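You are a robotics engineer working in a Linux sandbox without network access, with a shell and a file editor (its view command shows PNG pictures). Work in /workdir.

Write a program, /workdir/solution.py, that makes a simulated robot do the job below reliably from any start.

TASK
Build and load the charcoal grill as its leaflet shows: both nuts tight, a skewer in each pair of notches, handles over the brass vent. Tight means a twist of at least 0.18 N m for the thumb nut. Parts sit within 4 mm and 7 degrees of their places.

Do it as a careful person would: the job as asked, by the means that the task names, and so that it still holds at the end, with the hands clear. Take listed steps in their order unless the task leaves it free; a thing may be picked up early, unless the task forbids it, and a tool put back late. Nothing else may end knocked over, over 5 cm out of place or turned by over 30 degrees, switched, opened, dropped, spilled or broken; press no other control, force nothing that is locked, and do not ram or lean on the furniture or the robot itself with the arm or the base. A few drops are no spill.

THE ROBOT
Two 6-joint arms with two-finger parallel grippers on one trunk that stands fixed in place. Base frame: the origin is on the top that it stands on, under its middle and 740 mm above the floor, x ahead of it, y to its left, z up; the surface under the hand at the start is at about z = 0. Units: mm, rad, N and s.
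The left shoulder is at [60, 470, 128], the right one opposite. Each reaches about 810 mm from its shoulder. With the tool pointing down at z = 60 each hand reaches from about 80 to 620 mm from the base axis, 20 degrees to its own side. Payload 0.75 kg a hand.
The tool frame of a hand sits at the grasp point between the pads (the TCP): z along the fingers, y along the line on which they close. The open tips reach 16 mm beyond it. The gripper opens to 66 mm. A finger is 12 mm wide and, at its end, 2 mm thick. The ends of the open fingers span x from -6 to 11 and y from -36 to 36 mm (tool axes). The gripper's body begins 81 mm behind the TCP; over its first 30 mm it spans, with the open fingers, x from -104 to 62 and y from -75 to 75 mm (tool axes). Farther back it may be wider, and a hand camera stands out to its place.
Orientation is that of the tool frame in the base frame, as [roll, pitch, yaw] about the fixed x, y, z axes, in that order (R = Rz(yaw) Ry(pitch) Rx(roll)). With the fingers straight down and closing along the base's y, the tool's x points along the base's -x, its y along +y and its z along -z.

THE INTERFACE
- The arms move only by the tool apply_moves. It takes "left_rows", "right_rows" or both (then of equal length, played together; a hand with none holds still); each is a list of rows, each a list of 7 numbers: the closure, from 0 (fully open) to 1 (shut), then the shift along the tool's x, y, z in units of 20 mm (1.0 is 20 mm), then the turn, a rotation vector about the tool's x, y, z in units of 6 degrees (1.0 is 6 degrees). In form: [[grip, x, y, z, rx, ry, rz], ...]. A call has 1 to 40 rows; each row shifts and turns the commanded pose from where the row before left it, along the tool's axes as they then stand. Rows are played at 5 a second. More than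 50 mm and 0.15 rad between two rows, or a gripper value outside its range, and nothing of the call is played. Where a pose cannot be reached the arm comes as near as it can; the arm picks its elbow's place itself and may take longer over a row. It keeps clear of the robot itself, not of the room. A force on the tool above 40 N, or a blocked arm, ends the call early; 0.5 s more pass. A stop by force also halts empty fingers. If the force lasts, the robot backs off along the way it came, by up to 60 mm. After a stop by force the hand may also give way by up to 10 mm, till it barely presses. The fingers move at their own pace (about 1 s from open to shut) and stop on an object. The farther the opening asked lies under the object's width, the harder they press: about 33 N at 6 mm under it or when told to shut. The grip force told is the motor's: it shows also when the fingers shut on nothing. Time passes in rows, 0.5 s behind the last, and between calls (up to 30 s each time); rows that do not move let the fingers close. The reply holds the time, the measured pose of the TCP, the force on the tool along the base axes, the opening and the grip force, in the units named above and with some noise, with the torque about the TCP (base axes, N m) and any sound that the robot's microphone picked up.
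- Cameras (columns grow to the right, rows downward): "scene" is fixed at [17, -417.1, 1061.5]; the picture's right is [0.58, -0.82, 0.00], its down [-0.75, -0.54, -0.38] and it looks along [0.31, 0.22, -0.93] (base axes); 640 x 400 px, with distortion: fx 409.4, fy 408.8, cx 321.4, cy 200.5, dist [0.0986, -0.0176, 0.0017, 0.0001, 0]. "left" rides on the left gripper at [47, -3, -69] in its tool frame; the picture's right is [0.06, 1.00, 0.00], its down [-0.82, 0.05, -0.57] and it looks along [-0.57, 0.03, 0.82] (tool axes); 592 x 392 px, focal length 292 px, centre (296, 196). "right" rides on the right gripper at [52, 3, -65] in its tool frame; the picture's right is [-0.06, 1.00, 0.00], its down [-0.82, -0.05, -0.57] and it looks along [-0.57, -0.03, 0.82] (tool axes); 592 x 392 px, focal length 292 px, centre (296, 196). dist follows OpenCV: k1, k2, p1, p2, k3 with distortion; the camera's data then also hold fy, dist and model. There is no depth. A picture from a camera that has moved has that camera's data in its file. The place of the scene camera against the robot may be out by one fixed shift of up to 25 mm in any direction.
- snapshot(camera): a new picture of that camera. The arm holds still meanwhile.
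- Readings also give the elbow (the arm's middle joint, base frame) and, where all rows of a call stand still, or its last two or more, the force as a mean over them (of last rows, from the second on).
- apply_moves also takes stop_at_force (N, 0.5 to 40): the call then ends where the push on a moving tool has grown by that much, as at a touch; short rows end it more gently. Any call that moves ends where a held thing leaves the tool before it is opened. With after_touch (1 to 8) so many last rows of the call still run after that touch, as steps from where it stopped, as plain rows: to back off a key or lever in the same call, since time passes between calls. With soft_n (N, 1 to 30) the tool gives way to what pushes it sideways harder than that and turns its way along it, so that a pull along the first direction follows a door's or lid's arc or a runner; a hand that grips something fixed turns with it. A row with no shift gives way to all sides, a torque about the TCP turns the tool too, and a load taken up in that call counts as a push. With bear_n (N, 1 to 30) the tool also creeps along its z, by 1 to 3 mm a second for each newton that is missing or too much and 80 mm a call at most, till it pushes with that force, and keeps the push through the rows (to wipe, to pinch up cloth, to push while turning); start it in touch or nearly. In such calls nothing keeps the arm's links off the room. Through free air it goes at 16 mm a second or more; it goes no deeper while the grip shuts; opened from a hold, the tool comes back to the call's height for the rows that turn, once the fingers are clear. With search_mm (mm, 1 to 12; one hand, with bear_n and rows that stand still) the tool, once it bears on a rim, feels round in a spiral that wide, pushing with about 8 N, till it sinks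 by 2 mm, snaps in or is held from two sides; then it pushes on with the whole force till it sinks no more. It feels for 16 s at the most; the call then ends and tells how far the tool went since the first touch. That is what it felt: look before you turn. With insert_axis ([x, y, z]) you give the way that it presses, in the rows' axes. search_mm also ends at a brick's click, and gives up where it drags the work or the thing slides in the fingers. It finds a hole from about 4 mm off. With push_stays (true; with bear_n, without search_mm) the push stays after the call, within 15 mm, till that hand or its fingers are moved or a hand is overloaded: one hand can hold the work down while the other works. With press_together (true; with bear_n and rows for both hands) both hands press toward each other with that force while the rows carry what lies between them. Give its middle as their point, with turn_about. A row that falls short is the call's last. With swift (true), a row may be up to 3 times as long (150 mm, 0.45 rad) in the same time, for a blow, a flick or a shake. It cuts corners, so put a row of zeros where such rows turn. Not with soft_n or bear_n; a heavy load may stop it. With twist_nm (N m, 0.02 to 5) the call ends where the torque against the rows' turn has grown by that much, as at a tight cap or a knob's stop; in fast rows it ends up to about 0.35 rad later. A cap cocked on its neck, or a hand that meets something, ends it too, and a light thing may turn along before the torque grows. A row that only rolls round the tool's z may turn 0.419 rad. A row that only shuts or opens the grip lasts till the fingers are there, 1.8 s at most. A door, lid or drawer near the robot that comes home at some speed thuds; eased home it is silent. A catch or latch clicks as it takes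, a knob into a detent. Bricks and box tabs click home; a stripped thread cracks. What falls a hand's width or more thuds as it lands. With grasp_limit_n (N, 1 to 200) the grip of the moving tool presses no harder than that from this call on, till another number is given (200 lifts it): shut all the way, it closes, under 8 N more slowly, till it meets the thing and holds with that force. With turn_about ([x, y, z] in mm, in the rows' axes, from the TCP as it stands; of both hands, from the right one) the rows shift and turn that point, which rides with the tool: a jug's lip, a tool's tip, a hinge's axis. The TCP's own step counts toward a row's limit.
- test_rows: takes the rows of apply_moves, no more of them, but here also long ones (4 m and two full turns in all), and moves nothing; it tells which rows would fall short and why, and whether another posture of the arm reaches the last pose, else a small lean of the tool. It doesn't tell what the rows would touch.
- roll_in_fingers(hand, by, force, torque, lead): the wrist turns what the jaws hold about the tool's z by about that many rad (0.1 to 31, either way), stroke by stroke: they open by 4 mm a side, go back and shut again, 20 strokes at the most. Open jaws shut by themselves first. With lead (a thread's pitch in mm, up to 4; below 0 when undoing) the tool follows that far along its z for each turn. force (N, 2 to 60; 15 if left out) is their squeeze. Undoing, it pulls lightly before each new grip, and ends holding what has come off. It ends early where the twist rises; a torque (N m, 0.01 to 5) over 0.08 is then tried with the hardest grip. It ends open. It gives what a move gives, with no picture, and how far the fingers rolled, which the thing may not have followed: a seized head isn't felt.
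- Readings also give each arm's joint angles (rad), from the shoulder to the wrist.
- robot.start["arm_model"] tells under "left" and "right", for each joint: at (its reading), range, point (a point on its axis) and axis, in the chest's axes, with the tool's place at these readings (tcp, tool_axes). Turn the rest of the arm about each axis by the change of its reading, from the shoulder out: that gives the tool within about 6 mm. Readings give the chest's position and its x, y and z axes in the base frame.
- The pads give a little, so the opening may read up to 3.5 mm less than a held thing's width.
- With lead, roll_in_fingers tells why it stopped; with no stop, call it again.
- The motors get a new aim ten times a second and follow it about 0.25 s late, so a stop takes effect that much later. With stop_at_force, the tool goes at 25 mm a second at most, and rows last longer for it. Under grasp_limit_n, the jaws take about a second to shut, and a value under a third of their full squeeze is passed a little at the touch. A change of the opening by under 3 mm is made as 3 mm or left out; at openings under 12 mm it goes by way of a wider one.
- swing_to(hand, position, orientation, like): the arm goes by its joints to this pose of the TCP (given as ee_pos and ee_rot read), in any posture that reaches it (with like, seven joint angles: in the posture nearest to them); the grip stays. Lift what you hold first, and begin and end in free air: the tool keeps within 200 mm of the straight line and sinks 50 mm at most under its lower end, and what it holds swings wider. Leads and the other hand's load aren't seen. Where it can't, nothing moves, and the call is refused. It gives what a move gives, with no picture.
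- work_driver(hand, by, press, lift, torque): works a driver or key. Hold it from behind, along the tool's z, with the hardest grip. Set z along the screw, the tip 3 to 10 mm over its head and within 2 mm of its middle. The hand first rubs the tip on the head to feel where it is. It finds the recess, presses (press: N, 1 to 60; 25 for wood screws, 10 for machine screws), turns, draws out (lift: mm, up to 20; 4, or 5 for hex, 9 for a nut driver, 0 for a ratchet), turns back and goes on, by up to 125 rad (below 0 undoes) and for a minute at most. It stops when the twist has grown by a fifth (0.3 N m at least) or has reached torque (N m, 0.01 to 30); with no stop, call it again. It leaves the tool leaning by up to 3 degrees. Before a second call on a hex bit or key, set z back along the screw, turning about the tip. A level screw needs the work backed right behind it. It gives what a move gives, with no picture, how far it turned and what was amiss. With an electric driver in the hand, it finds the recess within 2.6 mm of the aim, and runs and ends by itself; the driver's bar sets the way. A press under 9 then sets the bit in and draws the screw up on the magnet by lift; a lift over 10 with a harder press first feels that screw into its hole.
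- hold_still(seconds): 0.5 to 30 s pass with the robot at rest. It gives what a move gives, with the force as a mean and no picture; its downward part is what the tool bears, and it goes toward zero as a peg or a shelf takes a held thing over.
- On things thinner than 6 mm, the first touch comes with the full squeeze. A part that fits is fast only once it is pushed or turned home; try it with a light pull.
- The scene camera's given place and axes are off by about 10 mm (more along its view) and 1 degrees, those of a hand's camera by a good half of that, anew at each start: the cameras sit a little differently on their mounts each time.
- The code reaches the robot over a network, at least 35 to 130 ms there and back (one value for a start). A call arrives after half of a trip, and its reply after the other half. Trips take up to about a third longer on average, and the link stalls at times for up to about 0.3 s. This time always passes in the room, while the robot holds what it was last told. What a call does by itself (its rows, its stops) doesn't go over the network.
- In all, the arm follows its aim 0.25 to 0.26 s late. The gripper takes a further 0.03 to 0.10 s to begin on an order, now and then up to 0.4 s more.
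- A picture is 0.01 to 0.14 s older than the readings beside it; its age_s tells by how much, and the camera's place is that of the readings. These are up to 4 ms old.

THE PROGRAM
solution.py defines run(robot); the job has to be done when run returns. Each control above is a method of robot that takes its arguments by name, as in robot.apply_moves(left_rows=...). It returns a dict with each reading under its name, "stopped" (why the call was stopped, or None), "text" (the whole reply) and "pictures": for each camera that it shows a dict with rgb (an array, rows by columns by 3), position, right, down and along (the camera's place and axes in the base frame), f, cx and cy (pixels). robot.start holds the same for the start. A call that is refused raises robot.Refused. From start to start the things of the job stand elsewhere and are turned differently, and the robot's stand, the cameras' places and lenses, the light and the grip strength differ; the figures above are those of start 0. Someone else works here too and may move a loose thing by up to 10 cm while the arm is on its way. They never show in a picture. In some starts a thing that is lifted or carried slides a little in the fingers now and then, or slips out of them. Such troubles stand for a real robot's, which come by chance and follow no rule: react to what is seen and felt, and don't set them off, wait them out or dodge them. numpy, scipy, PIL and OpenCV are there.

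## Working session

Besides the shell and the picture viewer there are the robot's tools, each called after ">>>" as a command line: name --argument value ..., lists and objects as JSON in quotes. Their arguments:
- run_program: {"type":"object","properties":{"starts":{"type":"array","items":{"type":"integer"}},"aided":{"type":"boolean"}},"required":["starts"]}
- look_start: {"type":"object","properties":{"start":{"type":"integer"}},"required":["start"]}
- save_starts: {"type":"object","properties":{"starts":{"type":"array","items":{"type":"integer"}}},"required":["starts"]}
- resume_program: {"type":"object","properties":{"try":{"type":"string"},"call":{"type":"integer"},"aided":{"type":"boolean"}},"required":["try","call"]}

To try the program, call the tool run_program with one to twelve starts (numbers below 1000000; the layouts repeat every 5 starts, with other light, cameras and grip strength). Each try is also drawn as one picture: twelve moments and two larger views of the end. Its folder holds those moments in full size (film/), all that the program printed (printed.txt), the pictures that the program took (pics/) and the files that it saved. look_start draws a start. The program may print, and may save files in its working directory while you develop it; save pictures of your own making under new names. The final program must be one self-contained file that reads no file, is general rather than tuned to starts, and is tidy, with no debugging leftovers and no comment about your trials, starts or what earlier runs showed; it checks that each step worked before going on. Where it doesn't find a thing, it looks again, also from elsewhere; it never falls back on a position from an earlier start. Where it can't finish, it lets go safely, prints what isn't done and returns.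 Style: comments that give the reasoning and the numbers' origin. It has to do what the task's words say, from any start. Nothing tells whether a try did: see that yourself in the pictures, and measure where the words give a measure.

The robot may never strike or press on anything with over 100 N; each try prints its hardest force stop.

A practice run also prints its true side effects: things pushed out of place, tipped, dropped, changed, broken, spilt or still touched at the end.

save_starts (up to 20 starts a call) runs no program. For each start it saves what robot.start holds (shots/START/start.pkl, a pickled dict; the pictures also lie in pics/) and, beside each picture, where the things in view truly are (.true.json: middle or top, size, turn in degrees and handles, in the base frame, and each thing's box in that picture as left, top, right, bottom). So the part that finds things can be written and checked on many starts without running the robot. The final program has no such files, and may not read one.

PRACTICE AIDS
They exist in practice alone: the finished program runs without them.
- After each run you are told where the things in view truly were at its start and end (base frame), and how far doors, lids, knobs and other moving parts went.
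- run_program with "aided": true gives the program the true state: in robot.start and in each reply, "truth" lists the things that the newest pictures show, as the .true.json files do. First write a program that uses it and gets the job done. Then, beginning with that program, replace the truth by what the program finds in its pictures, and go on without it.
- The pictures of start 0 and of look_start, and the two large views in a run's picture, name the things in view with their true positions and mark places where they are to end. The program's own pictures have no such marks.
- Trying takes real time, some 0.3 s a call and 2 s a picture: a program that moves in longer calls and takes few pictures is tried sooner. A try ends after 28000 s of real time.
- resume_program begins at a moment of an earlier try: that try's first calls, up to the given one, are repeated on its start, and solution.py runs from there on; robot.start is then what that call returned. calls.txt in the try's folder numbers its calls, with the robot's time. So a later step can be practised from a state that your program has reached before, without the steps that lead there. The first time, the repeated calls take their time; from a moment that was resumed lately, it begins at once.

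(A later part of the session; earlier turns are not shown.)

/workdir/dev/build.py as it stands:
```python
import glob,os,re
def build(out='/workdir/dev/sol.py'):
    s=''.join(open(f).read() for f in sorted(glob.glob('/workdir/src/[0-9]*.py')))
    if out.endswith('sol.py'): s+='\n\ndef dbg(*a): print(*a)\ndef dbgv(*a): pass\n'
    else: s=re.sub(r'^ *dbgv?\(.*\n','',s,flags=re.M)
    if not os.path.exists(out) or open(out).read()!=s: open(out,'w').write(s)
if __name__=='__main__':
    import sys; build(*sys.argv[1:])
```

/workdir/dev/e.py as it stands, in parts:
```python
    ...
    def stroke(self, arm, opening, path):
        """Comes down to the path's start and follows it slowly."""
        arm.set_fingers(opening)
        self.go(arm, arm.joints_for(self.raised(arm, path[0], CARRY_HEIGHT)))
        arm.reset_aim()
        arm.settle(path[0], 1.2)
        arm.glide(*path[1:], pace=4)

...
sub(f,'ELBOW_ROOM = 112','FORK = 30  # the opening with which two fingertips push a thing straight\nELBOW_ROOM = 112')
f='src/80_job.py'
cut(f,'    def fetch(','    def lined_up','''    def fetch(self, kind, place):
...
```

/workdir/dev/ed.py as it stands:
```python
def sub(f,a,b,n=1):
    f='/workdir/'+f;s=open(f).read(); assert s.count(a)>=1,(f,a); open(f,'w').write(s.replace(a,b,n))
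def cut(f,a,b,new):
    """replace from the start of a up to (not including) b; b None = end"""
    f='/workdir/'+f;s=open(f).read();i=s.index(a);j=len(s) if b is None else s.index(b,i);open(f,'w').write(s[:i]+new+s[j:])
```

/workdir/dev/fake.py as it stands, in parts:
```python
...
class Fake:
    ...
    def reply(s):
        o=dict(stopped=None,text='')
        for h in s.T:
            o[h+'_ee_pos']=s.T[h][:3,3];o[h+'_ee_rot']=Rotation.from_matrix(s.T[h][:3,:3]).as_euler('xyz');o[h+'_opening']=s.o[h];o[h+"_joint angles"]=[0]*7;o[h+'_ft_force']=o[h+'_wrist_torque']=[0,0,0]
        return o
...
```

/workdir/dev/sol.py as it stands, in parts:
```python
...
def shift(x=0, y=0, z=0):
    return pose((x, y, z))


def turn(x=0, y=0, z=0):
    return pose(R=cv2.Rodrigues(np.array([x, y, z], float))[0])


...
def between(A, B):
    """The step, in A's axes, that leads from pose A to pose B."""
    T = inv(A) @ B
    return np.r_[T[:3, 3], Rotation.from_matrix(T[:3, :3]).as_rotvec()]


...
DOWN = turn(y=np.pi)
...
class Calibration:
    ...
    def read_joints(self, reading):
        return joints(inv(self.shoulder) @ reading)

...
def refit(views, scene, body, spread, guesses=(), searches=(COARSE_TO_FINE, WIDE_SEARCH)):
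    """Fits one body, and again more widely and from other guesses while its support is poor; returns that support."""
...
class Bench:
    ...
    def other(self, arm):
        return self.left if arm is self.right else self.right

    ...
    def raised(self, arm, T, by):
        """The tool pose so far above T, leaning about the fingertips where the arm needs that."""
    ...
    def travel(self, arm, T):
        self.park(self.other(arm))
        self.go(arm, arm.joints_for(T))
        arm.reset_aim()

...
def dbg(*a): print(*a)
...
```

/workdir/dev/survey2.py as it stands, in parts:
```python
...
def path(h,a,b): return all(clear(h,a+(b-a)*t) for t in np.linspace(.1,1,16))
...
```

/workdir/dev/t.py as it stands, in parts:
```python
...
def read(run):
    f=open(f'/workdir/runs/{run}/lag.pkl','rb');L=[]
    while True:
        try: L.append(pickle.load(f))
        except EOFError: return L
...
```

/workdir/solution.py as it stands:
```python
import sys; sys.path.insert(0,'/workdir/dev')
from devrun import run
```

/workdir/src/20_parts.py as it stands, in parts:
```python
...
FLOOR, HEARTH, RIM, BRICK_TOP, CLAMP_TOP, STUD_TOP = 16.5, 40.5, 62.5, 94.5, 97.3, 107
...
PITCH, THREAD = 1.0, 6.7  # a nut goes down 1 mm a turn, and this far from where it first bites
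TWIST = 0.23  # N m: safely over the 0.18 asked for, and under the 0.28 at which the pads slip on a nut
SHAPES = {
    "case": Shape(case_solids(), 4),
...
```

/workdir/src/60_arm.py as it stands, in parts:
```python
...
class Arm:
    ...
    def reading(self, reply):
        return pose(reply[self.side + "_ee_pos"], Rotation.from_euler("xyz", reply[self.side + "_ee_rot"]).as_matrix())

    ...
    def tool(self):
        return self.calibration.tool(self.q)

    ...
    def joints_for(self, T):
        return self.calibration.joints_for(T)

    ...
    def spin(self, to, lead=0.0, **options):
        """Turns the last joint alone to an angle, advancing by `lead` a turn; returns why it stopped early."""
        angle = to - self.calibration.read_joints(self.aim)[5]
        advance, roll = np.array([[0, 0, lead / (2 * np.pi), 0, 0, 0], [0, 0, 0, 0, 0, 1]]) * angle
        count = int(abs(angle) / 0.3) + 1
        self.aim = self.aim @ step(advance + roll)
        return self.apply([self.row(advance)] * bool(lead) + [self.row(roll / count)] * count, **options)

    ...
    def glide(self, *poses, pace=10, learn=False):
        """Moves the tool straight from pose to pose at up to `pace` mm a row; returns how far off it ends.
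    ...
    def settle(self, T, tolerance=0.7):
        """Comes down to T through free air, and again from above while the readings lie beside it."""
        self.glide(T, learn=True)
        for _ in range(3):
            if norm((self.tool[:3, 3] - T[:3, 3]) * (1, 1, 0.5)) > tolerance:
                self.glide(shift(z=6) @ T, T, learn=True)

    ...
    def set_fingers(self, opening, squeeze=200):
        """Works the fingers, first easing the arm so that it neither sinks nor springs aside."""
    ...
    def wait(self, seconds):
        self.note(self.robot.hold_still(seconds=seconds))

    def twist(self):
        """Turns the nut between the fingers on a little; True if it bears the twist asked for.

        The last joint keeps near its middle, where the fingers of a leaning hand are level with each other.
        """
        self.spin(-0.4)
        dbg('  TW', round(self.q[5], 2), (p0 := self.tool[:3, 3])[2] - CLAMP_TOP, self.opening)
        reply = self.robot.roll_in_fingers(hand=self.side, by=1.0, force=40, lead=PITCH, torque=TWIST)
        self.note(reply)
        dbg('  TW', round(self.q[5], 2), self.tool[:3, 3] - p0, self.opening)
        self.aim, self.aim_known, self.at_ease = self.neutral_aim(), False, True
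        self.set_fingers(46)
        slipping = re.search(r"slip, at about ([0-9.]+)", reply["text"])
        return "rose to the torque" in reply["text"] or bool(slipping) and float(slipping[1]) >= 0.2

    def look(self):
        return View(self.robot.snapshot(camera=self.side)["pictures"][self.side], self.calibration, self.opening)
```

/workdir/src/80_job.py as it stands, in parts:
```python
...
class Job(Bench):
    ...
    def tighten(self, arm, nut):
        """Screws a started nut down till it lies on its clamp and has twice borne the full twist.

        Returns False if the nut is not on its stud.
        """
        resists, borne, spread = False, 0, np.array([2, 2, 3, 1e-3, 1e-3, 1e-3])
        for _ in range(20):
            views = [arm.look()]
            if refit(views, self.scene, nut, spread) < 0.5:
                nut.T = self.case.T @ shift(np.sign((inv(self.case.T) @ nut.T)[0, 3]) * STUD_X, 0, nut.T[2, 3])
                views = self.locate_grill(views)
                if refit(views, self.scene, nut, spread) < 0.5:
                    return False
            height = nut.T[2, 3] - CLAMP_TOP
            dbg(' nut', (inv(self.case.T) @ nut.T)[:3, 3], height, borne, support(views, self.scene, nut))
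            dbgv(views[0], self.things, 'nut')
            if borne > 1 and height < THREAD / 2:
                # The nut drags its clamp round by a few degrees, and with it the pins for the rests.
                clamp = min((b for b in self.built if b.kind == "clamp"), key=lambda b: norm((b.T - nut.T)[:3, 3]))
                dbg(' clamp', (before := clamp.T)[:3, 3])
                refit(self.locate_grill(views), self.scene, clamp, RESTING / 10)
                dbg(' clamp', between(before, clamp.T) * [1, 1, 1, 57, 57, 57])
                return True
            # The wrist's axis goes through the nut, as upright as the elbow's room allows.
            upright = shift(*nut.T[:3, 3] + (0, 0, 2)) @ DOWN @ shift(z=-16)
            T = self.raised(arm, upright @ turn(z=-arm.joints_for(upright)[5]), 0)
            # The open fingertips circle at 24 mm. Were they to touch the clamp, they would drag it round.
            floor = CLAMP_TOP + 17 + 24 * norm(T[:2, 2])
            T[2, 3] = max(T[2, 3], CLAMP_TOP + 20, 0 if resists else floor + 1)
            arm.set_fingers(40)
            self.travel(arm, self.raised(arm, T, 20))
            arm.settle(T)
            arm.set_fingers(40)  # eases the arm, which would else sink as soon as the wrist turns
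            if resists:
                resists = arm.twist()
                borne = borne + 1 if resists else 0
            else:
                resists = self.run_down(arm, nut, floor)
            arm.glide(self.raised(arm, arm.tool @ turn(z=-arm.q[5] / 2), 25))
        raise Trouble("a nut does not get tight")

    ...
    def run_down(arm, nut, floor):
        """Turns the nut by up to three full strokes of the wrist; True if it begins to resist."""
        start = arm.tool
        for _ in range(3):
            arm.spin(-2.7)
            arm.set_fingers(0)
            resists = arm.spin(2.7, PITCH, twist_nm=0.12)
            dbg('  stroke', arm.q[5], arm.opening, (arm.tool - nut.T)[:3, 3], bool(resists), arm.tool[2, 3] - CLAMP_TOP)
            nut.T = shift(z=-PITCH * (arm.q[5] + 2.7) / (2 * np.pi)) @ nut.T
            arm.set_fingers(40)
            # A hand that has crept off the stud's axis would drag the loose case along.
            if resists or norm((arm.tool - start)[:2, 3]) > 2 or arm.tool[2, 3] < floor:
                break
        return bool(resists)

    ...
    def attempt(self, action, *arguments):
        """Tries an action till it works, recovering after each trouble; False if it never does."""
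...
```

```bash
cd /workdir && grep -n "\bre\b" src/*.py; python - <<'E'
import sys; sys.path.insert(0,'dev')
from ed import *
cut('src/60_arm.py','    def twist(self):','    def look(self):','''    def resistance(self):
        """The torque that stands against the last joint, as a mean: single readings scatter by 0.02 N m."""
        replies = [self.robot.hold_still(seconds=0.5) for _ in range(3)]
        return -np.mean([reply[self.side + "_wrist_torque"] for reply in replies], axis=0) @ self.tool[:3, 2]

    def twist(self):
        """Grips the nut between the fingers and turns it on in short steps; returns the most twist that it bore.

        The last joint keeps near its middle, where the fingers of a leaning hand are level with each other.
        """
        self.spin(-0.6)
        self.spin(-0.45)
        friction, most = self.resistance(), 0
        dbg('  TW', round(friction, 2), (p0 := self.tool[:3, 3])[2] - CLAMP_TOP, (L := []))
        self.set_fingers(0)
        for angle in np.linspace(-0.4, 0.5, 16):
            self.spin(angle)
            most = max(most, (now := self.resistance() - friction))
            dbg('LAG', L.append(round(100 * now)))
            if most > FULL_TWIST:
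                break
        dbg('  TW', L, self.tool[:3, 3] - p0, self.opening)
        self.set_fingers(46)
        return most

''')
sub('src/20_parts.py','''TWIST = 0.23  # N m: safely over the 0.18 asked for, and under the 0.28 at which the pads slip on a nut
''','''# A nut is turned till it bears a twist just under the 0.4 N m at which the pads slip on it.
# Where they slip sooner, the least twist still is safely over the 0.18 N m asked for.
FULL_TWIST, LEAST_TWIST = 0.33, 0.24
''')
sub('src/80_job.py','''                resists = arm.twist()
                borne = borne + 1 if resists else 0
''','''                borne.append(arm.twist())
                resists = borne[-1] > LEAST_TWIST / 2
''')
sub('src/80_job.py','resists, borne, spread = False, 0,','resists, borne, spread = False, [0],')
sub('src/80_job.py','if borne > 1 and height < THREAD / 2:','if (borne[-1] > FULL_TWIST or min(borne[-2:]) > LEAST_TWIST) and height < THREAD / 2:')
sub('src/80_job.py','and has twice borne the full twist.','and has borne the full twist, or twice the least.')
E
cat > dev/patch.py <<'E'
from h import *
def tz(robot,arm): return float(np.array(robot.last['right_wrist_torque'])@arm.reading(robot.last)[:3,2])
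def approach(job,nut):
    arm=job.right
    job.travel(arm,job.raised(arm,shift(*nut.T[:2, 3],CLAMP_TOP+4) @ DOWN @ shift(z=-16),25))
    refit([arm.look()],job.scene,nut,np.array([2,2,3,1e-3,1e-3,1e-3]))
    upright = shift(*nut.T[:2, 3],CLAMP_TOP+4) @ DOWN @ shift(z=-16)
    T = job.raised(arm,upright @ turn(z=-arm.joints_for(upright)[5]),0)
    arm.set_fingers(40);job.travel(arm,job.raised(arm,T,20));arm.settle(T);arm.set_fingers(40)
    return T
def sweep(robot,arm,tag,to,n):
    L=[];a=arm.calibration.read_joints(arm.aim)[5]
    for k in np.linspace(a,to,n+1)[1:]:
        arm.spin(k);t=tz(robot,arm);arm.wait(.5);t2=tz(robot,arm);L.append(f'{round(50*(t+t2))}')
    sol.dbg('PROBE',tag,' '.join(L))
def probe(job,robot,nut):
    arm=job.right;T=approach(job,nut)
    arm.spin(.7);arm.spin(.5);arm.set_fingers(0);sweep(robot,arm,'undo',-.5,20)
    arm.set_fingers(40);arm.glide(job.raised(arm,T,3));arm.set_fingers(40);arm.spin(1.5);arm.set_fingers(0)
    arm.spin(job.random.uniform(-2.5,0),PITCH);nut.T=shift(z=.5)@nut.T
    arm.set_fingers(40);arm.spin(0)
    arm.glide(job.raised(arm,arm.tool,25))
def main(job,robot):
    nut=job.built[-1]
    for rep in range(4):
        job.attempt(probe,job,robot,nut)
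        job.attempt(job.tighten,job.right,nut)
    job.attempt(probe,job,robot,nut)
E
cat > dev/tw.sh <<'E'
for r in "$@"; do echo == $r; W=330 bash /workdir/dev/log.sh $r 190 | grep -E "roll_in|leant|TROUBLE|PROBE|TW|Error|Trouble|File|stroke.*True|crack"; done
E
echo "087_start119 13" > dev/resume.txt
```

```text
src/10_geo.py:16:import re
src/60_arm.py:206:        slipping = re.search(r"slip, at about ([0-9.]+)", reply["text"])
```

>>> resume_program --try "087_start119" --call 317 --aided true

```text
start 119: the program ran to its end; ended at 1409 s after 575 calls; force stops 0; side effects: none; picture: runs/089_start119/film.png
truly, at the start (base frame, mm): grill case middle [271.0, -159.0, 53.0], turned -98.0 degrees; long firebrick middle [287.0, 47.0, 39.0], turned -21.0 degrees; long firebrick middle [170.0, 137.0, 39.0], turned -10.0 degrees; long firebrick middle [423.0, 56.0, 39.0], turned 1.0 degrees; long firebrick middle [419.0, 111.0, 39.0], turned -6.0 degrees; short firebrick middle [306.0, 122.0, 39.0], turned -12.0 degrees; short firebrick middle [483.0, 150.0, 39.0], turned -2.0 degrees; fire grate middle [509.0, -459.0, 9.0], turned -58.0 degrees; charcoal log middle [491.0, -27.0, 13.0], turned 10.0 degrees; charcoal log middle [492.0, -137.0, 13.0], turned -2.0 degrees; charcoal log middle [486.0, -267.0, 13.0], turned -9.0 degrees; brick clamp middle [306.0, 261.0, 14.0], turned -108.0 degrees; brick clamp middle [522.0, 247.0, 14.0], turned -108.0 degrees; skewer rest middle [399.0, -93.0, 10.0], turned -89.0 degrees; skewer rest middle [440.0, -94.0, 10.0], turned -91.0 degrees; tuna skewer middle [299.0, -405.0, 15.0], turned -92.0 degrees
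truly, at the end (base frame, mm): grill case middle [275.0, -157.0, 53.0], turned -96.0 degrees; long firebrick middle [322.0, -217.0, 55.0], turned -96.0 degrees; long firebrick middle [216.0, -206.0, 55.0], turned -96.0 degrees; long firebrick middle [423.0, 56.0, 39.0], turned 1.0 degrees; long firebrick middle [419.0, 111.0, 39.0], turned -6.0 degrees; short firebrick middle [306.0, 122.0, 39.0], turned -12.0 degrees; short firebrick middle [483.0, 150.0, 39.0], turned -2.0 degrees; fire grate middle [509.0, -459.0, 9.0], turned -58.0 degrees; charcoal log middle [491.0, -27.0, 13.0], turned 10.0 degrees; charcoal log middle [492.0, -137.0, 13.0], turned -2.0 degrees; charcoal log middle [486.0, -267.0, 13.0], turned -9.0 degrees; brick clamp middle [264.0, -267.0, 95.0], turned -96.0 degrees; brick clamp middle [522.0, 247.0, 14.0], turned -108.0 degrees; skewer rest middle [399.0, -93.0, 10.0], turned -89.0 degrees; skewer rest middle [440.0, -94.0, 10.0], turned -91.0 degrees; tuna skewer middle [299.0, -405.0, 15.0], turned -92.0 degrees
```

```bash
cd /workdir && bash dev/tw.sh $(ls -t runs | head -1); echo "087_start124 13" > dev/resume.txt
```

```text
== 089_start119
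371 PROBE undo 32 23 23 16 14 12 8 4 7 6 9 10 11 9 10 10 8 9 10 12
390 stroke 2.63 24.5 [ 1.8 2.5 19.6] True 21.35
404 TW 0.01 20.39 []
449 TW [30, 31, 29, 26, 26, 17, 16, 22, 21, 26, 34] [ 0.5 -0.1 -0. ] 24.5
508 PROBE undo 27 25 19 19 12 17 19 21 31 35 36 35 34 29 22 15 12 12 11 14
527 stroke 0.57 24.5 [ 1.8 1.6 20.4] True 21.84
542 TW -0.0 20.08 []
583 TW [14, 23, 24, 17, 16, 18, 24, 20, 27, 34] [-0.2 0.2 -0.1] 24.5
643 PROBE undo 30 28 20 14 13 11 7 9 9 6 10 10 7 9 7 12 10 7 7 13
662 stroke -0.07 24.5 [ 1. 1.3 21.4] True 22.68
677 TW 0.03 20.16 []
722 TW [15, 22, 22, 19, 15, 15, 17, 22, 26, 32, 33] [-1.3 0.5 0.1] 24.5
781 PROBE undo 32 29 24 24 17 17 12 18 23 31 31 28 21 15 15 12 11 11 12 12
799 stroke -0.49 24.5 [ 1.4 1.2 20.5] True 21.96
814 TW 0.04 19.82 []
823 TW [30, 38] [-1.2 0.3 0.3] 24.7
883 PROBE undo 26 22 15 14 15 17 23 27 33 36 35 38 37 34 32 27 21 18 18 17
```

>>> resume_program --try "087_start124" --call 321 --aided true

```text
start 124: the program ran to its end; ended at 1924 s after 1005 calls; force stops 0; side effects: none; picture: runs/090_start124/film.png
truly, at the start (base frame, mm): grill case middle [271.0, -159.0, 53.0], turned -98.0 degrees; long firebrick middle [287.0, 47.0, 39.0], turned -21.0 degrees; long firebrick middle [170.0, 137.0, 39.0], turned -10.0 degrees; long firebrick middle [423.0, 56.0, 39.0], turned 1.0 degrees; long firebrick middle [419.0, 111.0, 39.0], turned -6.0 degrees; short firebrick middle [306.0, 122.0, 39.0], turned -12.0 degrees; short firebrick middle [483.0, 150.0, 39.0], turned -2.0 degrees; fire grate middle [509.0, -459.0, 9.0], turned -58.0 degrees; charcoal log middle [491.0, -27.0, 13.0], turned 10.0 degrees; charcoal log middle [492.0, -137.0, 13.0], turned -2.0 degrees; charcoal log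 middle [486.0, -267.0, 13.0], turned -9.0 degrees; brick clamp middle [306.0, 261.0, 14.0], turned -108.0 degrees; brick clamp middle [522.0, 247.0, 14.0], turned -108.0 degrees; skewer rest middle [399.0, -93.0, 10.0], turned -89.0 degrees; skewer rest middle [440.0, -94.0, 10.0], turned -91.0 degrees; tuna skewer middle [299.0, -405.0, 15.0], turned -92.0 degrees
truly, at the end (base frame, mm): grill case middle [276.0, -158.0, 53.0], turned -95.0 degrees; long firebrick middle [323.0, -216.0, 55.0], turned -96.0 degrees; long firebrick middle [218.0, -207.0, 55.0], turned -95.0 degrees; long firebrick middle [423.0, 56.0, 39.0], turned 1.0 degrees; long firebrick middle [419.0, 111.0, 39.0], turned -6.0 degrees; short firebrick middle [306.0, 122.0, 39.0], turned -12.0 degrees; short firebrick middle [483.0, 150.0, 39.0], turned -2.0 degrees; fire grate middle [509.0, -459.0, 9.0], turned -58.0 degrees; charcoal log middle [491.0, -27.0, 13.0], turned 10.0 degrees; charcoal log middle [492.0, -137.0, 13.0], turned -2.0 degrees; charcoal log middle [486.0, -267.0, 13.0], turned -9.0 degrees; brick clamp middle [267.0, -266.0, 96.0], turned -94.0 degrees; brick clamp middle [522.0, 247.0, 14.0], turned -108.0 degrees; skewer rest middle [399.0, -93.0, 10.0], turned -89.0 degrees; skewer rest middle [440.0, -94.0, 10.0], turned -91.0 degrees; tuna skewer middle [299.0, -405.0, 15.0], turned -92.0 degrees
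```

```bash
cd /workdir && bash dev/tw.sh $(ls -t runs | head -1)
```

```text
== 090_start124
372 PROBE undo 10 9 14 15 19 22 22 15 12 10 10 8 6 7 8 10 11 10 11 10
390 stroke 2.28 25.2 [ 1.5 2.6 20.2] True 21.37
405 TW -0.02 19.78 []
470 TW [9, 10, 16, 24, 25, 26, 28, 20, 18, 13, 14, 10, 15, 23, 30, 33] [-0.5 -0.3 0.2] 25.2
483 TW 0.01 20.88 []
548 TW [8, 5, 8, 19, 18, 20, 23, 18, 17, 13, 13, 7, 9, 17, 26, 32] [ 0.1 -0.3 0.1] 24.8
609 PROBE undo 6 8 16 27 26 23 23 22 17 18 11 15 17 15 12 18 25 28 30 33
627 stroke -0.79 25.3 [ 1.6 2.7 21.3] True 22.18
641 TW 0.02 20.06 []
706 TW [8, 4, 12, 14, 21, 18, 17, 23, 20, 14, 13, 13, 9, 12, 23, 29] [-0.3 -0.3 0.2] 24.8
719 TW 0.03 20.39 []
784 TW [4, 0, 4, 11, 18, 19, 20, 23, 17, 14, 13, 10, 3, 5, 14, 26] [ 0.9 -0.5 0.1] 24.8
843 PROBE undo 7 15 22 25 23 20 19 13 16 12 18 15 14 17 21 27 29 28 26 23
862 stroke -2.63 23.8 [ 6.5 2.6 20.9] True 21.64
876 TW 0.0 20.53 []
941 TW [2, 8, 11, 16, 22, 23, 20, 23, 20, 17, 15, 12, 10, 8, 22, 31] [-0. 0.4 -0. ] 24.8
954 TW 0.01 20.34 []
1019 TW [6, 3, 4, 12, 21, 21, 20, 25, 20, 16, 14, 14, 10, 6, 17, 25] [ 0.5 -0.1 -0.2] 24.8
1081 PROBE undo 12 12 19 27 28 22 20 15 15 14 14 10 9 18 18 19 24 30 32 30
1100 stroke -2.65 25.2 [ 3.9 2. 21.3] True 21.76
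1114 TW 0.02 19.67 []
1179 TW [1, 3, 6, 16, 21, 19, 21, 20, 16, 15, 11, 8, 6, 8, 20, 27] [-0.3 0.1 0.4] 24.8
1192 TW -0.01 20.58 []
1257 TW [12, 4, 9, 18, 22, 24, 21, 25, 22, 20, 16, 14, 8, 16, 23, 30] [-0. -0.5 -0.1] 24.8
1317 PROBE undo 2 17 19 25 21 23 20 17 14 14 12 11 14 10 17 23 24 32 23 22
```

```bash
cd /workdir && python - <<'E'
import sys; sys.path.insert(0,'dev')
from ed import *
cut('src/20_parts.py','# A nut is turned till it bears','SHAPES = {','''# Twists on a nut, in N m: more than a free one takes, enough over the 0.18 asked for to allow for
# the readings' error, and about as much as the pads can give before they slip on its ribs.
SEATING_TWIST, LEAST_TWIST, FULL_TWIST = 0.12, 0.21, 0.33
''')
sub('src/80_job.py','borne[-1] > LEAST_TWIST / 2','borne[-1] > SEATING_TWIST')
sub('src/80_job.py','twist_nm=0.12','twist_nm=SEATING_TWIST')
sub('src/10_geo.py','import re\n','')
E
cp -r src src_bak10; ls -la wedge; cat dev/patch_skewer.py; for f in wedge/*.py; do echo "#### $f"; diff $f src_bak9/$(basename $f) 2>/dev/null| head -120 || true; done
```

```text
total 40
drwxr-xr-x  2 agent agent  4096 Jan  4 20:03 .
drwxr-xr-x 20 agent agent  4096 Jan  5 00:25 ..
-rw-r--r--  1 agent agent 21649 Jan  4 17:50 80_job.py
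-rw-r--r--  1 agent agent   838 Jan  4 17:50 patch.py
-rw-r--r--  1 agent agent  2377 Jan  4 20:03 patch2.py
from h import *
class Stop(Exception): pass
def main(job,robot):
  arm=job.right;arm.elbow_room=123
  views=job.locate_grill(job.look_at_grill());rests=[b for b in job.built if b.kind=='rest']
  for b in rests:
      T=b.T;sh=refit(views,job.scene,b,np.array([3,3,1,.01,.01,.05]));sol.dbg('RESULT rest',st6(between(T,b.T)),sh)
  variants=itertools.cycle([(s,d,p) for p in (1,2,0) for d in (3,4.5) for s in (1,-1)])
  def stop(*a): raise Stop
  job.lower_into=stop
  for kind,place in STEPS[16:]:
    pts=[carry(inv(job.case.T@place)@b.T,(x,0,12)) for b in rests for x in NOTCHES]
    a,b=sorted((p for p in pts if abs(p[1])<20),key=lambda p:p[0])
    place=place@flat(0,(a+b)[1]/2,0,(b-a)[1]/(b-a)[0]);sol.dbg('RESULT notches',a,b)
    job.fetch(kind,place)
    try: job.put_in(place)
    except Stop: pass
    body=arm.held;goal=job.case.T@place;ax=shift(z=10.5);hold0=arm.hold
    grip=[g.T for g in job.grips_for(body,place) if abs(g.T[2,1])<.01][0]
    rolled=lambda r:ax@turn(x=r*DEG)@inv(ax)
    def tr():
        for cam in ('right','scene'):
          robot.snapshot(camera=cam);t=[t for t in robot.truth if 'tuna' in t['name'] and t['centre'][2]>80 and abs(carry(inv(goal),t['centre'])[1])<15]
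          if t: return (t[0]['tilt'],*carry(inv(goal),t[0]['centre'])[1:].round(1))
    def near(): return between(goal@ax@shift(x=-54),body.T@ax@shift(x=-54))[1:3]
    def release():
        arm.set_fingers(18,10);arm.held=None
        arm.wait(3);arm.glide(shift(z=20)@arm.tool);v=arm.look();f=tr()
        body.T=goal
        sh=refit([v],job.scene,body,np.array([3,3,1,.3,.01,.05]),[goal@rolled(a) for a in (11,-11,33,-33,56,-56)])
        off=st6(between(goal@ax,body.T@ax));body.T=goal@flat(off[0],off[1],0,off[5]*DEG)
        return f,off[[1,2,3,5]],round(sh,2)
    def regrip(r):
        body.T=body.T@rolled(r);arm.settle(body.T@grip);arm.set_fingers(0,10);arm.held,arm.hold=body,inv(arm.tool)@body.T
    for k in range(5):
        s,d,p=next(variants);g=goal@rolled(-s*10)
        arm.settle(shift(z=6)@g@inv(arm.hold));arm.settle(shift(z=1)@g@inv(arm.hold))
        a=(tr(),near());r=release()
        sol.dbg('RESULT place',-s*10,a,r)
        if abs(r[1][2])>22: break
        regrip(-s*3.5);a=tr()
        arm.glide(shift(z=-p)@shift(*s*d*goal[:3,1])@arm.tool,pace=1.5)
        b=(tr(),near());r=release()
        sol.dbg('RESULT    wedge',s,d,p,a,b,r)
        if abs(r[1][2])>22 or k==4: break
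        regrip(0);arm.glide(shift(z=22)@arm.tool);job.measure_hold(arm)
    job.loose.remove(body);job.built.append(body);job.lift_clear(arm)
#### wedge/80_job.py
27c27
<     "skewer": Fitting((0,), 10, None, -4, 8, 18),  # pressed down, it would see-saw on the near rest
---
>     "skewer": Fitting((0,), 9, None, -0.5, 4, 18),  # pressed down, it would see-saw on the near rest
38d37
< ASKEW = 4
53,54c52,53
<         # Let go askew, it slides down opposite flanks of its two notches, which keep it from rolling.
<         seats = [place @ turn(z=way * ASKEW * DEG) for way in (1, -1)]
---
>         # Its rod has 16 flats. Let go on the edge between two, it would start rolling.
>         seats = rolled(kind, place, 10)
71c70
<             lead_in = [entry, shift(z=-FITTINGS[kind].press) @ seat]
---
>             lead_in = [shift(z=6) @ seat, shift(z=0.5) @ seat]
#### wedge/patch.py
#### wedge/patch2.py
```

```bash
cd /workdir && sed -n 260,400p src/70_bench.py
```

```text
            for lost in [k for k in self.missing if k in self.lost_at and len(views) > 4]:
                self.loose += discover_fallen(views, self.obstacles, self.built, lost, self.lost_at[lost], self.random)
            dbgv(views[-4:], self.things, 'search')
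            if kind not in self.missing:
                return

    def forget(self, body):
        self.loose.remove(body)
        self.lost_at[body.kind] = carry(body.T, body.shape.centre)

    def lose(self, body):
        self.forget(body)
        self.search(body.kind)

    def check(self, arm, body):
        """Measures a part anew from where the hand is, and makes sure that nothing near it has been moved."""
        views, before = [arm.look()], body.T
        if refit(views, self.scene, body, RESTING, beside(before, 6)) < (0.3 if body.confirmed else 0.5):
            body.T, moved = before, [body]
        else:
            moved = [b for b in self.loose if not b.confirmed and self.gone(views, b)]
        dbg(' check', body.kind, between(before, body.T), [(b.kind, *np.round(support(views, self.scene, b), 2).tolist()) for b in self.loose if norm((b.T - body.T)[:3, 3]) < 150])
        dbgv(views[0], self.things, 'check')
        if moved:
            self.lose(moved[0])
            raise Trouble(f"a {moved[0].kind} was not where it had been")

    def lift_clear(self, arm):
        """Raises the hand and its load straight up to where they may travel."""
        T = arm.tool
        above = {by: self.raised(arm, T, by) for by in range(max(0, int(CARRY_HEIGHT - self.lowest(arm, T))), 140, 5)}
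        by = max((by for by in above if arm.reaches(above[by], -2)), default=0,
                 key=lambda by: min(12, self.clearance(above[by], arm.opening, arm.held, arm.hold)))
        if by or not arm.reaches(T, -4):
            arm.glide(self.raised(arm, T, by / 2), self.raised(arm, T, by), pace=15)

    # ---- taking and putting down

    def fits(self, arm, body, at, grip, opening, margin):
        """Whether the hand can come down on, and rise from, the part if that lies `at`."""
        T, rise = at @ grip, max(CARRY_HEIGHT - at[2, 3], 35)
        poses = itertools.chain([T, at @ shift(z=10) @ grip], (self.raised(arm, T, by) for by in (rise / 2, rise)))
        return carry(T, hand_shape(round(opening)).corners)[:, 2].min() > -2 and all(
            arm.reaches(P) and self.clearance(P, opening, body, load_counts=False) > margin for P in poses)

    def ways_to_take(self, arm, body, at, options, margins=(4, 1.5)):
        """Yields those of the grips that the arm has on the part: fair ones first, and roomy ones."""
        for makeshift, margin, grip in itertools.product((False, True), margins, options):
            if makeshift == (grip.awkwardness > FAIR) and self.fits(arm, body, at, grip.T, grip.opening, margin):
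                yield grip

    def handiest(self, body, at, options):
        """A few of the best grips that either arm has on the part, each with its arm."""
        return sorted(((arm, grip) for arm in (self.left, self.right)
                       for grip in itertools.islice(self.ways_to_take(arm, body, at, options), 3)),
                      key=lambda way: way[1].awkwardness)

    def take(self, arm, body, grip):
        """Picks the part up, looking at it twice more on the way down."""
        part = PARTS[body.kind]
        dbg(' grip', arm.side, grip.opening, (np.arcsin(grip.T[2, :2]) / DEG).round(), carry(grip.T, (2, 0, 16)).round())
        over = shift(z=body.shape.high[2] - part.tips[2] + 4)
        T = body.T @ over @ grip.T
        self.travel(arm, self.raised(arm, T, max(35 - over[2, 3], CARRY_HEIGHT + 10 - carry(T, (0, 0, 16))[2])))
        arm.set_fingers(grip.opening, part.squeeze)
        self.check(arm, body)
        arm.settle(body.T @ over @ grip.T, 1.5)
        self.check(arm, body)
        arm.settle(body.T @ grip.T, 1.0)
        arm.set_fingers(0, part.squeeze)
        dbg(' gripped', body.kind, arm.opening)
        if not -5 < arm.opening - part.width < 3.5:
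            arm.set_fingers(grip.opening)
            raise Trouble(f"the fingers missed the {body.kind}")
        arm.held, arm.origin = body, body.T
        arm.hold = squared(body.kind, grip, inv(arm.tool) @ body.T)
        self.lift_clear(arm)
        self.measure_hold(arm)

    def measure_hold(self, arm):
        """Looks whether the part has sunk or swivelled between the pads; returns the picture."""
        view, body = arm.look(), arm.held
        seen = Body(body.kind, body.T, shift(*carry(inv(arm.hold), PADS)))
        others = [b for b in self.scene if b is not body]
        # Steps are written along the pads, across them and upward, and sorted into the part's axes.
        order = [0, 1, 2, 3, 4, 5] if abs(arm.hold[1, 1]) > 0.7 else [1, 0, 2, 4, 3, 5]
        spread = np.array([0.15, 0.7, 3, EDGE_HELD.get(body.kind, 0.015), 0.06, 0.015])[order]
        guesses = [seen.moved(np.array([0, 0, -sunk, 0, swivel, 0])[order])
                   for sunk, swivel in ((5, 0), (0, 0), (10, 0), (0, 0.15), (0, -0.15))]
        unmoved = refit([view], others, seen, np.r_[0.2, 0.2, 0.15, FIXED[3:]], [], [COARSE_TO_FINE])
        seen.T = guesses[0]
        moved = refit([view], others, seen, spread, guesses[1:])
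        dbg(' hold', body.kind, between(body.T, seen.T) * [1, 1, 1, 57, 57, 57] * (moved > max(unmoved + 0.2, 0.4)), round(float(unmoved), 2), round(float(moved), 2), arm.opening)
        # From so near the camera errs by more than the grip did, so a change has to fit far better.
        if moved > max(unmoved + 0.2, 0.4):
            body.T, arm.hold = seen.T, inv(arm.tool) @ seen.T
        dbgv(view, self.things, 'hold')
        if max(moved, unmoved) < 0.4:
            raise Trouble(f"the {body.kind} does not lie right in the fingers")
        return view

    @staticmethod
    def lower(arm, goal, press):
        """Lowers the held part onto its goal; returns how far above the goal it has stopped."""
        left = arm.held.T[2, 3] - goal[2, 3]
        while True:
            aim = max(left - 12, -press)
            arm.glide(shift(z=aim) @ goal @ inv(arm.hold), pace=5)
            before, left = left, arm.held.T[2, 3] - goal[2, 3]
            if aim == -press or left > before - 6:
                return left

    def let_go(self, arm, opening):
        arm.set_fingers(opening, PARTS[arm.held.kind].squeeze)
        arm.held = None
        self.lift_clear(arm)

    def free_spots(self, body):
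        """Yields poses for the part on the open table between the arms, the handiest first."""
        points = sorted(itertools.product(range(120, 400, 20), range(-60, 141, 20)),
                        key=lambda p: np.hypot(p[0] - 60, 470 + abs(p[1])) + 0.5 * max(0, 200 - p[0]))
        for (x, y), yaw, flip in itertools.product(points, (0, 30, -30, 60, -60, 90), (0, 1)):
            spot = flat(x, y, 0, yaw * DEG + np.pi * (flip + (body.T[0, 0] < 0)))
            if all(gap(body.shape, spot, b.with_room) > 20 for b in self.scene + self.own_body if b is not body):
                yield spot

    def relocate(self, body, wanted):
        """Brings the part to where the right hand has a wanted grip on it; False if neither arm can."""
        ways = self.handiest(body, body.T, grips(body.kind))
        for allowance, (arm, grip) in itertools.product((0.5, FAIR), ways):
            options = [g for g in wanted if g.awkwardness <= wanted[0].awkwardness + allowance]
            carrying = inv(squared(body.kind, grip, inv(grip.T)))
            for spot in itertools.islice(self.free_spots(body), 300):
                if (self.fits(arm, body, spot, carrying, PARTS[body.kind].width + 10, 8)
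                        and next(self.ways_to_take(self.right, body, spot, options, [8]), None)):
                    self.take(arm, body, grip)
                    self.put_down(arm, spot)
                    return True
        return False

    def put_aside(self, arm):
```

```bash
cd /workdir && cat wedge/patch2.py; for r in 079_start55 082_start55 083_start55; do echo == $r; grep RESULT runs/$r/dbg.txt | sed -e 's/array//g' -e 's/  */ /g' | cut -c1-150 | head -44; done
```

```text
from h import *
P={}
def true(robot,cam='scene'):
    o=robot.snapshot(camera=cam);C=P['case']
    return [(t['name'][-4:],*carry(inv(C),t['centre']).round(0).tolist(),t['yaw'],t['tilt']) for t in o['truth'] if 'skewer' in t['name'] and t['centre'][2]>90]
def tilt(robot,cam='scene'): return [t[-1] for t in true(robot,cam) if t[0]=='ewer']
_tracks=sol.tracks
def tracks(kind,place):
    out=[]
    for t in _tracks(kind,place)[:1]:
        m=inv(t.seat)@rolled(kind,place,-P.get('side',0)*P['bias'])[0];out.append(Track(t.over@m,t.near@m,[T@m for T in t.lead_in],t.seat@m,[]))
    return out
sol.tracks=tracks
def cycle(job,robot,k,**par):
    seen={};P.update(par);place=STEPS[k][1]
    near=(inv(place)@job.lined_up(place,*BEARINGS['skewer'])@shift(-54))[1,3];P['side']=s=-1 if near>0 else 1
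    def mis(body,place):
        r=Job.misfit(job,body,place);seen['T']=body.T;return r
    def let_go(arm,opening):
        line=job.case.T@job.lined_up(place,*BEARINGS['skewer'])
        a,b=s*P['near'],-s*P['far']
        T=rolled('skewer',line@flat(0,(a+b)/2,P['z'],(b-a)/108),-s*P['bias'])[0]
        arm.glide(T@inv(arm.hold),pace=2);seen['at']=st6(between(line@shift(-54,0,10.5),arm.held.T@shift(-54,0,10.5)))
        seen['t']=[tilt(robot,'right')];T0=arm.tool
        arm.set_fingers(opening,10);seen['t'].append(tilt(robot,'right'));seen['ease']=(arm.tool-T0)[:3,3]
        for _ in range(2): arm.set_fingers(0,10);seen['t'].append(tuple(tilt(robot,'right')));arm.set_fingers(opening,10);seen['t'].append(tilt(robot,'right'))
        Job.let_go(job,arm,opening)
    job.misfit=mis;job.let_go=let_go
    try: ok=job.install(*STEPS[k])
    except Trouble as e:
        del job.misfit,job.let_go;sol.dbg('RES trouble',e);job.recover();return
    del job.misfit,job.let_go
    seen['t'].append(tilt(robot));robot.hold_still(seconds=30)
    sol.dbg('RES',list(par.values()),k,s,'at',seen['at'][1:],'ease',seen['ease'],'seen',st6(between(job.case.T@place@shift(-14.5,0,10.5),seen['T']@shift(-14.5,0,10.5)))[[1,3,5]],seen['t'],[(t[1],*t[4:]) if t[0]=='ewer' else t[1] for t in true(robot)])
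    b=job.built.pop();b.T=seen['T'];job.loose.append(b)
def main(job,robot):
    P['case']=[flat(*t['centre'][:2],0,t['yaw']*DEG) for t in robot.snapshot(camera='scene')['truth'] if t['name']=='grill case'][0]
    for i in range(12): cycle(job,robot,16+i%4,near=2.8,far=3.5,z=0.5,bias=0)
== 079_start55
== 082_start55
== 083_start55
```

```bash
cd /workdir && for r in 079_start55 082_start55 083_start55; do echo == $r; grep -E "RES" runs/$r/dbg.txt | sed -e 's/array//g' -e 's/  */ /g' | cut -c1-230 | head -14; done; grep -l RESULT runs/*/dbg.txt
```

```text
== 079_start55
929 RES a 16 seen [-0.8 -0.9 -0.7 8.4 0.1 1.2] [('rest', 2.0, 53.0, 107.0, -90.0, 0), ('rest', -0.0, -55.0, 107.0, -90.0, 0), ('ewer', -62.0, -14.0, 110.0, -90.0, 8)]
960 RES a 17 seen [-0.4 -2. -0.8 -1.5 0.1 2.1] [('rest', 2.0, 53.0, 107.0, -90.0, 0), ('rest', 2.0, -54.0, 107.0, -90.0, 0), ('ewer', -19.0, -14.0, 110.0, -88.0, 0)]
988 RES a 18 seen [-0.4 -2.3 -0.8 0.1 0.4 2.5] [('rest', 1.0, 53.0, 107.0, -90.0, 0), ('rest', 2.0, -54.0, 107.0, -90.0, 0), ('ewer', 23.0, -15.0, 110.0, -88.0, 0)]
1016 RES a 19 seen [-1.6 -1.3 -0.9 -1.5 0.1 -0.9] [('rest', 1.0, 53.0, 107.0, -90.0, 0), ('rest', 2.0, -54.0, 107.0, -90.0, 0), ('ewer', 65.0, -16.0, 110.0, -91.0, 2)]
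1046 RES a 16 seen [-0.5 -2.3 -0.5 -6.4 0. 2.9] [('rest', 1.0, 53.0, 107.0, -90.0, 0), ('rest', 3.0, -54.0, 107.0, -90.0, 0), ('ewer', -60.0, -14.0, 110.0, -88.0, 11)]
1075 RES a 17 seen [-0.3 -2.7 -0.6 9.3 0.3 2.7] [('rest', 1.0, 53.0, 107.0, -90.0, 0), ('rest', 3.0, -54.0, 107.0, -90.0, 0), ('ewer', -18.0, -14.0, 110.0, -88.0, 11)]
1104 RES a 18 seen [-0.5 -2.6 -0.7 -1.6 -0. 3. ] [('rest', 1.0, 53.0, 107.0, -90.0, 0), ('rest', 3.0, -54.0, 107.0, -90.0, 0), ('ewer', 24.0, -15.0, 110.0, -88.0, 2)]
1132 RES a 19 seen [-0.5 -1.6 -0.8 -8.4 0.6 0. ] [('rest', 1.0, 53.0, 107.0, -90.0, 0), ('rest', 3.0, -54.0, 107.0, -90.0, 0), ('ewer', 65.0, -16.0, 110.0, -90.0, 11)]
1161 RES a 16 seen [-0.3 -2.5 -0.6 -2.3 0.2 2.9] [('rest', 1.0, 53.0, 107.0, -90.0, 0), ('rest', 3.0, -54.0, 107.0, -90.0, 0), ('ewer', -60.0, -14.0, 110.0, -88.0, 5)]
1190 RES a 17 seen [-1.1 -2.2 -0.9 1.2 0. 3.6] [('rest', 0.0, 53.0, 107.0, -90.0, 0), ('rest', 3.0, -54.0, 107.0, -90.0, 0), ('ewer', -19.0, -15.0, 110.0, -87.0, 0)]
1220 RES a 18 seen [-0.6 -2.2 -1.3 -8.8 -0.2 3.2] [('rest', 0.0, 53.0, 107.0, -90.0, 0), ('rest', 3.0, -54.0, 107.0, -90.0, 0), ('ewer', 23.0, -15.0, 110.0, -87.0, 11)]
1249 RES a 19 seen [ -1.2 -0.9 -0.6 -10.7 0.2 0.4] [('rest', 0.0, 53.0, 107.0, -90.0, 0), ('rest', 3.0, -54.0, 107.0, -90.0, 0), ('ewer', 64.0, -16.0, 110.0, -90.0, 11)]
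== 082_start55
936 RES [2.8, 1.9, 0.5, 3] 16 -1 at [-2.8 0.4 3. 0.2 2.3] ease [ 0.1 0.1 -0.1] seen [-0.9 -4.4 1.5] [[3], [11], [11]] [2.0, 1.0, (-62.0, -89.0, 11)]
972 RES [2.8, 1.9, 0.5, 3] 17 1 at [ 2.8 1.4 -3. 0.2 -2.8] ease [-0.2 0.1 0. ] seen [-0.3 5.8 -1.4] [[3], [11], [11]] [2.0, 1.0, (-20.0, -92.0, 11)]
1010 RES [2.8, 1.9, 0.5, 3] 18 1 at [ 1.9 0.5 -3.2 0. -2.5] ease [0. 0. 0.] seen [-0.4 -2.2 -1.5] [[2], [1], [1]] [2.0, 1.0, (22.0, -92.0, 1)]
1045 RES [2.8, 1.9, 0.5, 3] 19 1 at [ 3.4 1.1 -3. 0.2 -2.7] ease [0. 0. 0.] seen [ 0.4 -5.2 -2.2] [[3], [3], [3]] [2.0, -1.0, (63.0, -93.0, 3)]
1079 RES [2.8, 1.9, 0.5, 3] 16 1 at [ 3.1 1.7 -3. 0.2 -2.8] ease [-0.1 0. 0. ] seen [ 0.8 -3.2 -2.2] [[1], [4], [4]] [2.0, -1.0, (-63.0, -93.0, 4)]
1116 RES [2.8, 1.9, 0.5, 3] 17 -1 at [-2.9 2.1 3.3 0.3 2.5] ease [-0.1 -0.8 -0.3] seen [ 0.2 -6.7 0.5] [[2], [11], [11]] [2.0, -1.0, (-21.0, -90.0, 11)]
1151 RES [2.8, 1.9, 0.5, 3] 18 -1 at [-2.8 1.7 3.2 0.1 2. ] ease [-0.1 -0.5 0.1] seen [-0. -6.6 0.6] [[1], [11], [11]] [2.0, -1.0, (21.0, -90.0, 11)]
1188 RES [2.8, 1.9, 0.5, 3] 19 -1 at [-2.2 1. 3.3 0.3 2.4] ease [-0. 0. 0.1] seen [-0.2 -0.1 0.6] [[3], [2], [2]] [1.0, -1.0, (63.0, -90.0, 2)]
1223 RES [2.8, 3.2, 0.5, 0] 16 -1 at [-1.7 0.2 0.3 0.2 3. ] ease [-0.1 0.1 0. ] seen [-0.5 1.5 1.5] [[0], [0], [0]] [1.0, -0.0, (-62.0, -89.0, 0)]
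1258 RES [2.8, 3.2, 0.5, 0] 17 -1 at [-2.7 1.1 0.4 -0.2 3.3] ease [-0.2 0. 0.1] seen [-0.6 -7.1 1.5] [[1], [11], [11]] [1.0, -0.0, (-20.0, -89.0, 11)]
1293 RES [2.8, 3.2, 0.5, 0] 18 1 at [ 3.4 1.9 0.1 0. -2.8] ease [-0.1 -0. 0. ] seen [ 0.8 1.2 -1.9] [[0], [3], [3]] [1.0, -1.0, (21.0, -92.0, 3)]
1328 RES [2.8, 3.2, 0.5, 0] 19 1 at [ 4.3 1.7 0.4 0.2 -2.8] ease [0. 0.1 0. ] seen [ 2.3 -2.5 -2.6] [[1], [2], [2]] [1.0, -2.0, (61.0, -93.0, 2)]
1366 RES [2.8, 3.2, 0.5, 0] 16 -1 at [-1.7 0.9 0.2 0.1 2.8] ease [-0.1 0. 0. ] seen [ 1.1 10. -0. ] [[0], [10], [10]] [1.0, -2.0, (-64.0, -91.0, 10)]
1419 RES trouble the grill is not to be seen
== 083_start55
945 RES [2.8, 3.5, 0.5, 0] 16 -1 at [-2.3 1.9 -0.1 -0. 2.8] ease [0.6 1.2 0.3] seen [-0.1 6.7 2.7] [[0], [11], (0,), [11], (9,), [10], [10]] [-1.0, -0.0, (-63.0, -88.0, 10)]
987 RES [2.8, 3.5, 0.5, 0] 17 1 at [ 4.3 1.8 0. -0.2 -2.8] ease [-0.2 -1.1 -0. ] seen [ 1.5 7.8 -2.8] [[2], [0], (0,), [11], (10,), [11], [11]] [2.0, -2.0, (-22.0, -93.0, 11)]
1035 RES [2.8, 3.5, 0.5, 0] 18 1 at [ 3.6 2.2 0.1 -0.2 -3.1] ease [-0.2 -0.3 0.2] seen [ 1.7 2.9 -4.3] [[2], [11], (1,), [11], (1,), [3], [3]] [3.0, -4.0, (19.0, -95.0, 3)]
1078 RES [2.8, 3.5, 0.5, 0] 19 -1 at [-2.9 1.2 0.2 -0.1 3.1] ease [ 0.1 -0.1 -0. ] seen [0.9 7.4 0.5] [[0], [3], (3,), [1], (1,), [11], [11]] [1.0, -2.0, (62.0, -90.0, 11)]
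1122 RES [2.8, 3.5, 0.5, 0] 16 -1 at [-2.6 1. 0.2 -0.1 3.3] ease [ 0. -0. -0.] seen [ 0.9 -1.1 2. ] [[0], [2], (3,), [1], (2,), [2], [2]] [-1.0, -0.0, (-63.0, -89.0, 2)]
1164 RES [2.8, 3.5, 0.5, 0] 17 -1 at [-2.6 0.6 0.3 0. 3.3] ease [-0. -0.1 -0. ] seen [-0.5 2.6 2.7] [[0], [4], (1,), [1], (0,), [3], [3]] [-1.0, 1.0, (-20.0, -88.0, 3)]
1209 RES [2.8, 3.5, 0.5, 0] 18 -1 at [-2.3 0.7 0.1 0. 3.4] ease [-0. -0. 0.1] seen [-1.9 4.1 3.8] [[0], [2], (2,), [1], (0,), [7], [7]] [-1.0, 3.0, (23.0, -87.0, 7)]
1251 RES [2.8, 3.5, 0.5, 0] 19 1 at [ 3.4 2. -0. 0.1 -3.2] ease [ 0. 0.1 -0. ] seen [ 0.3 -0.4 -0.5] [[3], [7], (2,), [11], (2,), [1], [1]] [0.0, -0.0, (63.0, -91.0, 1)]
1294 RES [2.8, 3.5, 0.5, 0] 16 1 at [ 3.4 1.5 0.1 0.1 -3.2] ease [-0.1 -0.5 0.5] seen [ 0.1 -37.4 -1.4] [[1], [25], (27,), [35], (35,), [35], [35]] [2.0, -0.0, (-63.0, -92.0, 35)]
1337 RES [2.8, 3.5, 0.5, 0] 17 1 at [ 3.2 1.2 -0.3 0.1 -3.4] ease [-0. -0.2 -0.1] seen [ 0.1 4.2 -2.4] [[2], [11], (11,), [10], (5,), [6], [6]] [2.0, -1.0, (-21.0, -93.0, 6)]
1382 RES [2.8, 3.5, 0.5, 0] 18 1 at [ 2.5 1.1 -0. 0.1 -3.3] ease [0. 0. 0.] seen [ 1.3 -0.4 -3.3] [[1], [1], (0,), [0], (1,), [1], [1]] [2.0, -2.0, (20.0, -94.0, 1)]
1424 RES [2.8, 3.5, 0.5, 0] 19 -1 at [-1.9 1. 0. -0.1 3.1] ease [0. 0. 0.] seen [0.8 6.1 1.8] [[0], [3], (3,), [1], (1,), [11], [11]] [-1.0, -1.0, (62.0, -89.0, 11)]
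runs/039_start26/dbg.txt
runs/040_start26/dbg.txt
runs/041_start26/dbg.txt
runs/046_start32/dbg.txt
runs/047_start32/dbg.txt
```

```bash
cd /workdir && : > dev/patch.py && python - <<'E'
import sys; sys.path.insert(0,'dev')
from ed import *
sub('src/60_arm.py','''        dbg('  TW', round(friction, 2), (p0 := self.tool[:3, 3])[2] - CLAMP_TOP, (L := []))
''','')
sub('src/60_arm.py','''            most = max(most, (now := self.resistance() - friction))
            dbg('LAG', L.append(round(100 * now)))
''','''            most = max(most, self.resistance() - friction)
''')
sub('src/60_arm.py','''        dbg('  TW', L, self.tool[:3, 3] - p0, self.opening)
''','''        dbg('  TW', angle, friction, most, self.opening)
''')
sub('src/60_arm.py','''        for angle in np.linspace(-0.4, 0.5, 16):
''','''        for angle in np.linspace(-0.4, 0.5, 16):  # on a seated nut, each step adds about 0.04 N m
''')
sub('src/80_job.py','''                dbg(' clamp', between(before, clamp.T) * [1, 1, 1, 57, 57, 57])
                return True
''','''                dbg(' clamp', between(before, clamp.T) * [1, 1, 1, 57, 57, 57])
                print(f"A nut is tight at {borne[-1]:.2f} N m.")
                return True
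''')
E
python dev/build.py /workdir/solution.py && python -m pyflakes solution.py; awk 'length>120' solution.py; grep -n "dbg" solution.py; python -c "
import ast,sys;ast.parse(open('/workdir/solution.py').read())"; sed -n '/def resistance/,/def look/p;/def tighten/,/def run_down/p' solution.py; cp solution.py dev/final_091.py
```

```text
    def resistance(self):
        """The torque that stands against the last joint, as a mean: single readings scatter by 0.02 N m."""
        replies = [self.robot.hold_still(seconds=0.5) for _ in range(3)]
        return -np.mean([reply[self.side + "_wrist_torque"] for reply in replies], axis=0) @ self.tool[:3, 2]

    def twist(self):
        """Grips the nut between the fingers and turns it on in short steps; returns the most twist that it bore.

        The last joint keeps near its middle, where the fingers of a leaning hand are level with each other.
        """
        self.spin(-0.6)
        self.spin(-0.45)
        friction, most = self.resistance(), 0
        self.set_fingers(0)
        for angle in np.linspace(-0.4, 0.5, 16):  # on a seated nut, each step adds about 0.04 N m
            self.spin(angle)
            most = max(most, self.resistance() - friction)
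            if most > FULL_TWIST:
                break
        self.set_fingers(46)
        return most

    def look(self):
    def tighten(self, arm, nut):
        """Screws a started nut down till it lies on its clamp and has borne the full twist, or twice the least.

        Returns False if the nut is not on its stud.
        """
        resists, borne, spread = False, [0], np.array([2, 2, 3, 1e-3, 1e-3, 1e-3])
        for _ in range(20):
            views = [arm.look()]
            if refit(views, self.scene, nut, spread) < 0.5:
                nut.T = self.case.T @ shift(np.sign((inv(self.case.T) @ nut.T)[0, 3]) * STUD_X, 0, nut.T[2, 3])
                views = self.locate_grill(views)
                if refit(views, self.scene, nut, spread) < 0.5:
                    return False
            height = nut.T[2, 3] - CLAMP_TOP
            if (borne[-1] > FULL_TWIST or min(borne[-2:]) > LEAST_TWIST) and height < THREAD / 2:
                # The nut drags its clamp round by a few degrees, and with it the pins for the rests.
                clamp = min((b for b in self.built if b.kind == "clamp"), key=lambda b: norm((b.T - nut.T)[:3, 3]))
                refit(self.locate_grill(views), self.scene, clamp, RESTING / 10)
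                print(f"A nut is tight at {borne[-1]:.2f} N m.")
                return True
            # The wrist's axis goes through the nut, as upright as the elbow's room allows.
            upright = shift(*nut.T[:3, 3] + (0, 0, 2)) @ DOWN @ shift(z=-16)
            T = self.raised(arm, upright @ turn(z=-arm.joints_for(upright)[5]), 0)
            # The open fingertips circle at 24 mm. Were they to touch the clamp, they would drag it round.
            floor = CLAMP_TOP + 17 + 24 * norm(T[:2, 2])
            T[2, 3] = max(T[2, 3], CLAMP_TOP + 20, 0 if resists else floor + 1)
            arm.set_fingers(40)
            self.travel(arm, self.raised(arm, T, 20))
            arm.settle(T)
            arm.set_fingers(40)  # eases the arm, which would else sink as soon as the wrist turns
            if resists:
                borne.append(arm.twist())
                resists = borne[-1] > SEATING_TWIST
            else:
                resists = self.run_down(arm, nut, floor)
            arm.glide(self.raised(arm, arm.tool @ turn(z=-arm.q[5] / 2), 25))
        raise Trouble("a nut does not get tight")

    @staticmethod
    def run_down(arm, nut, floor):
python3.13: No module named pyflakes
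```

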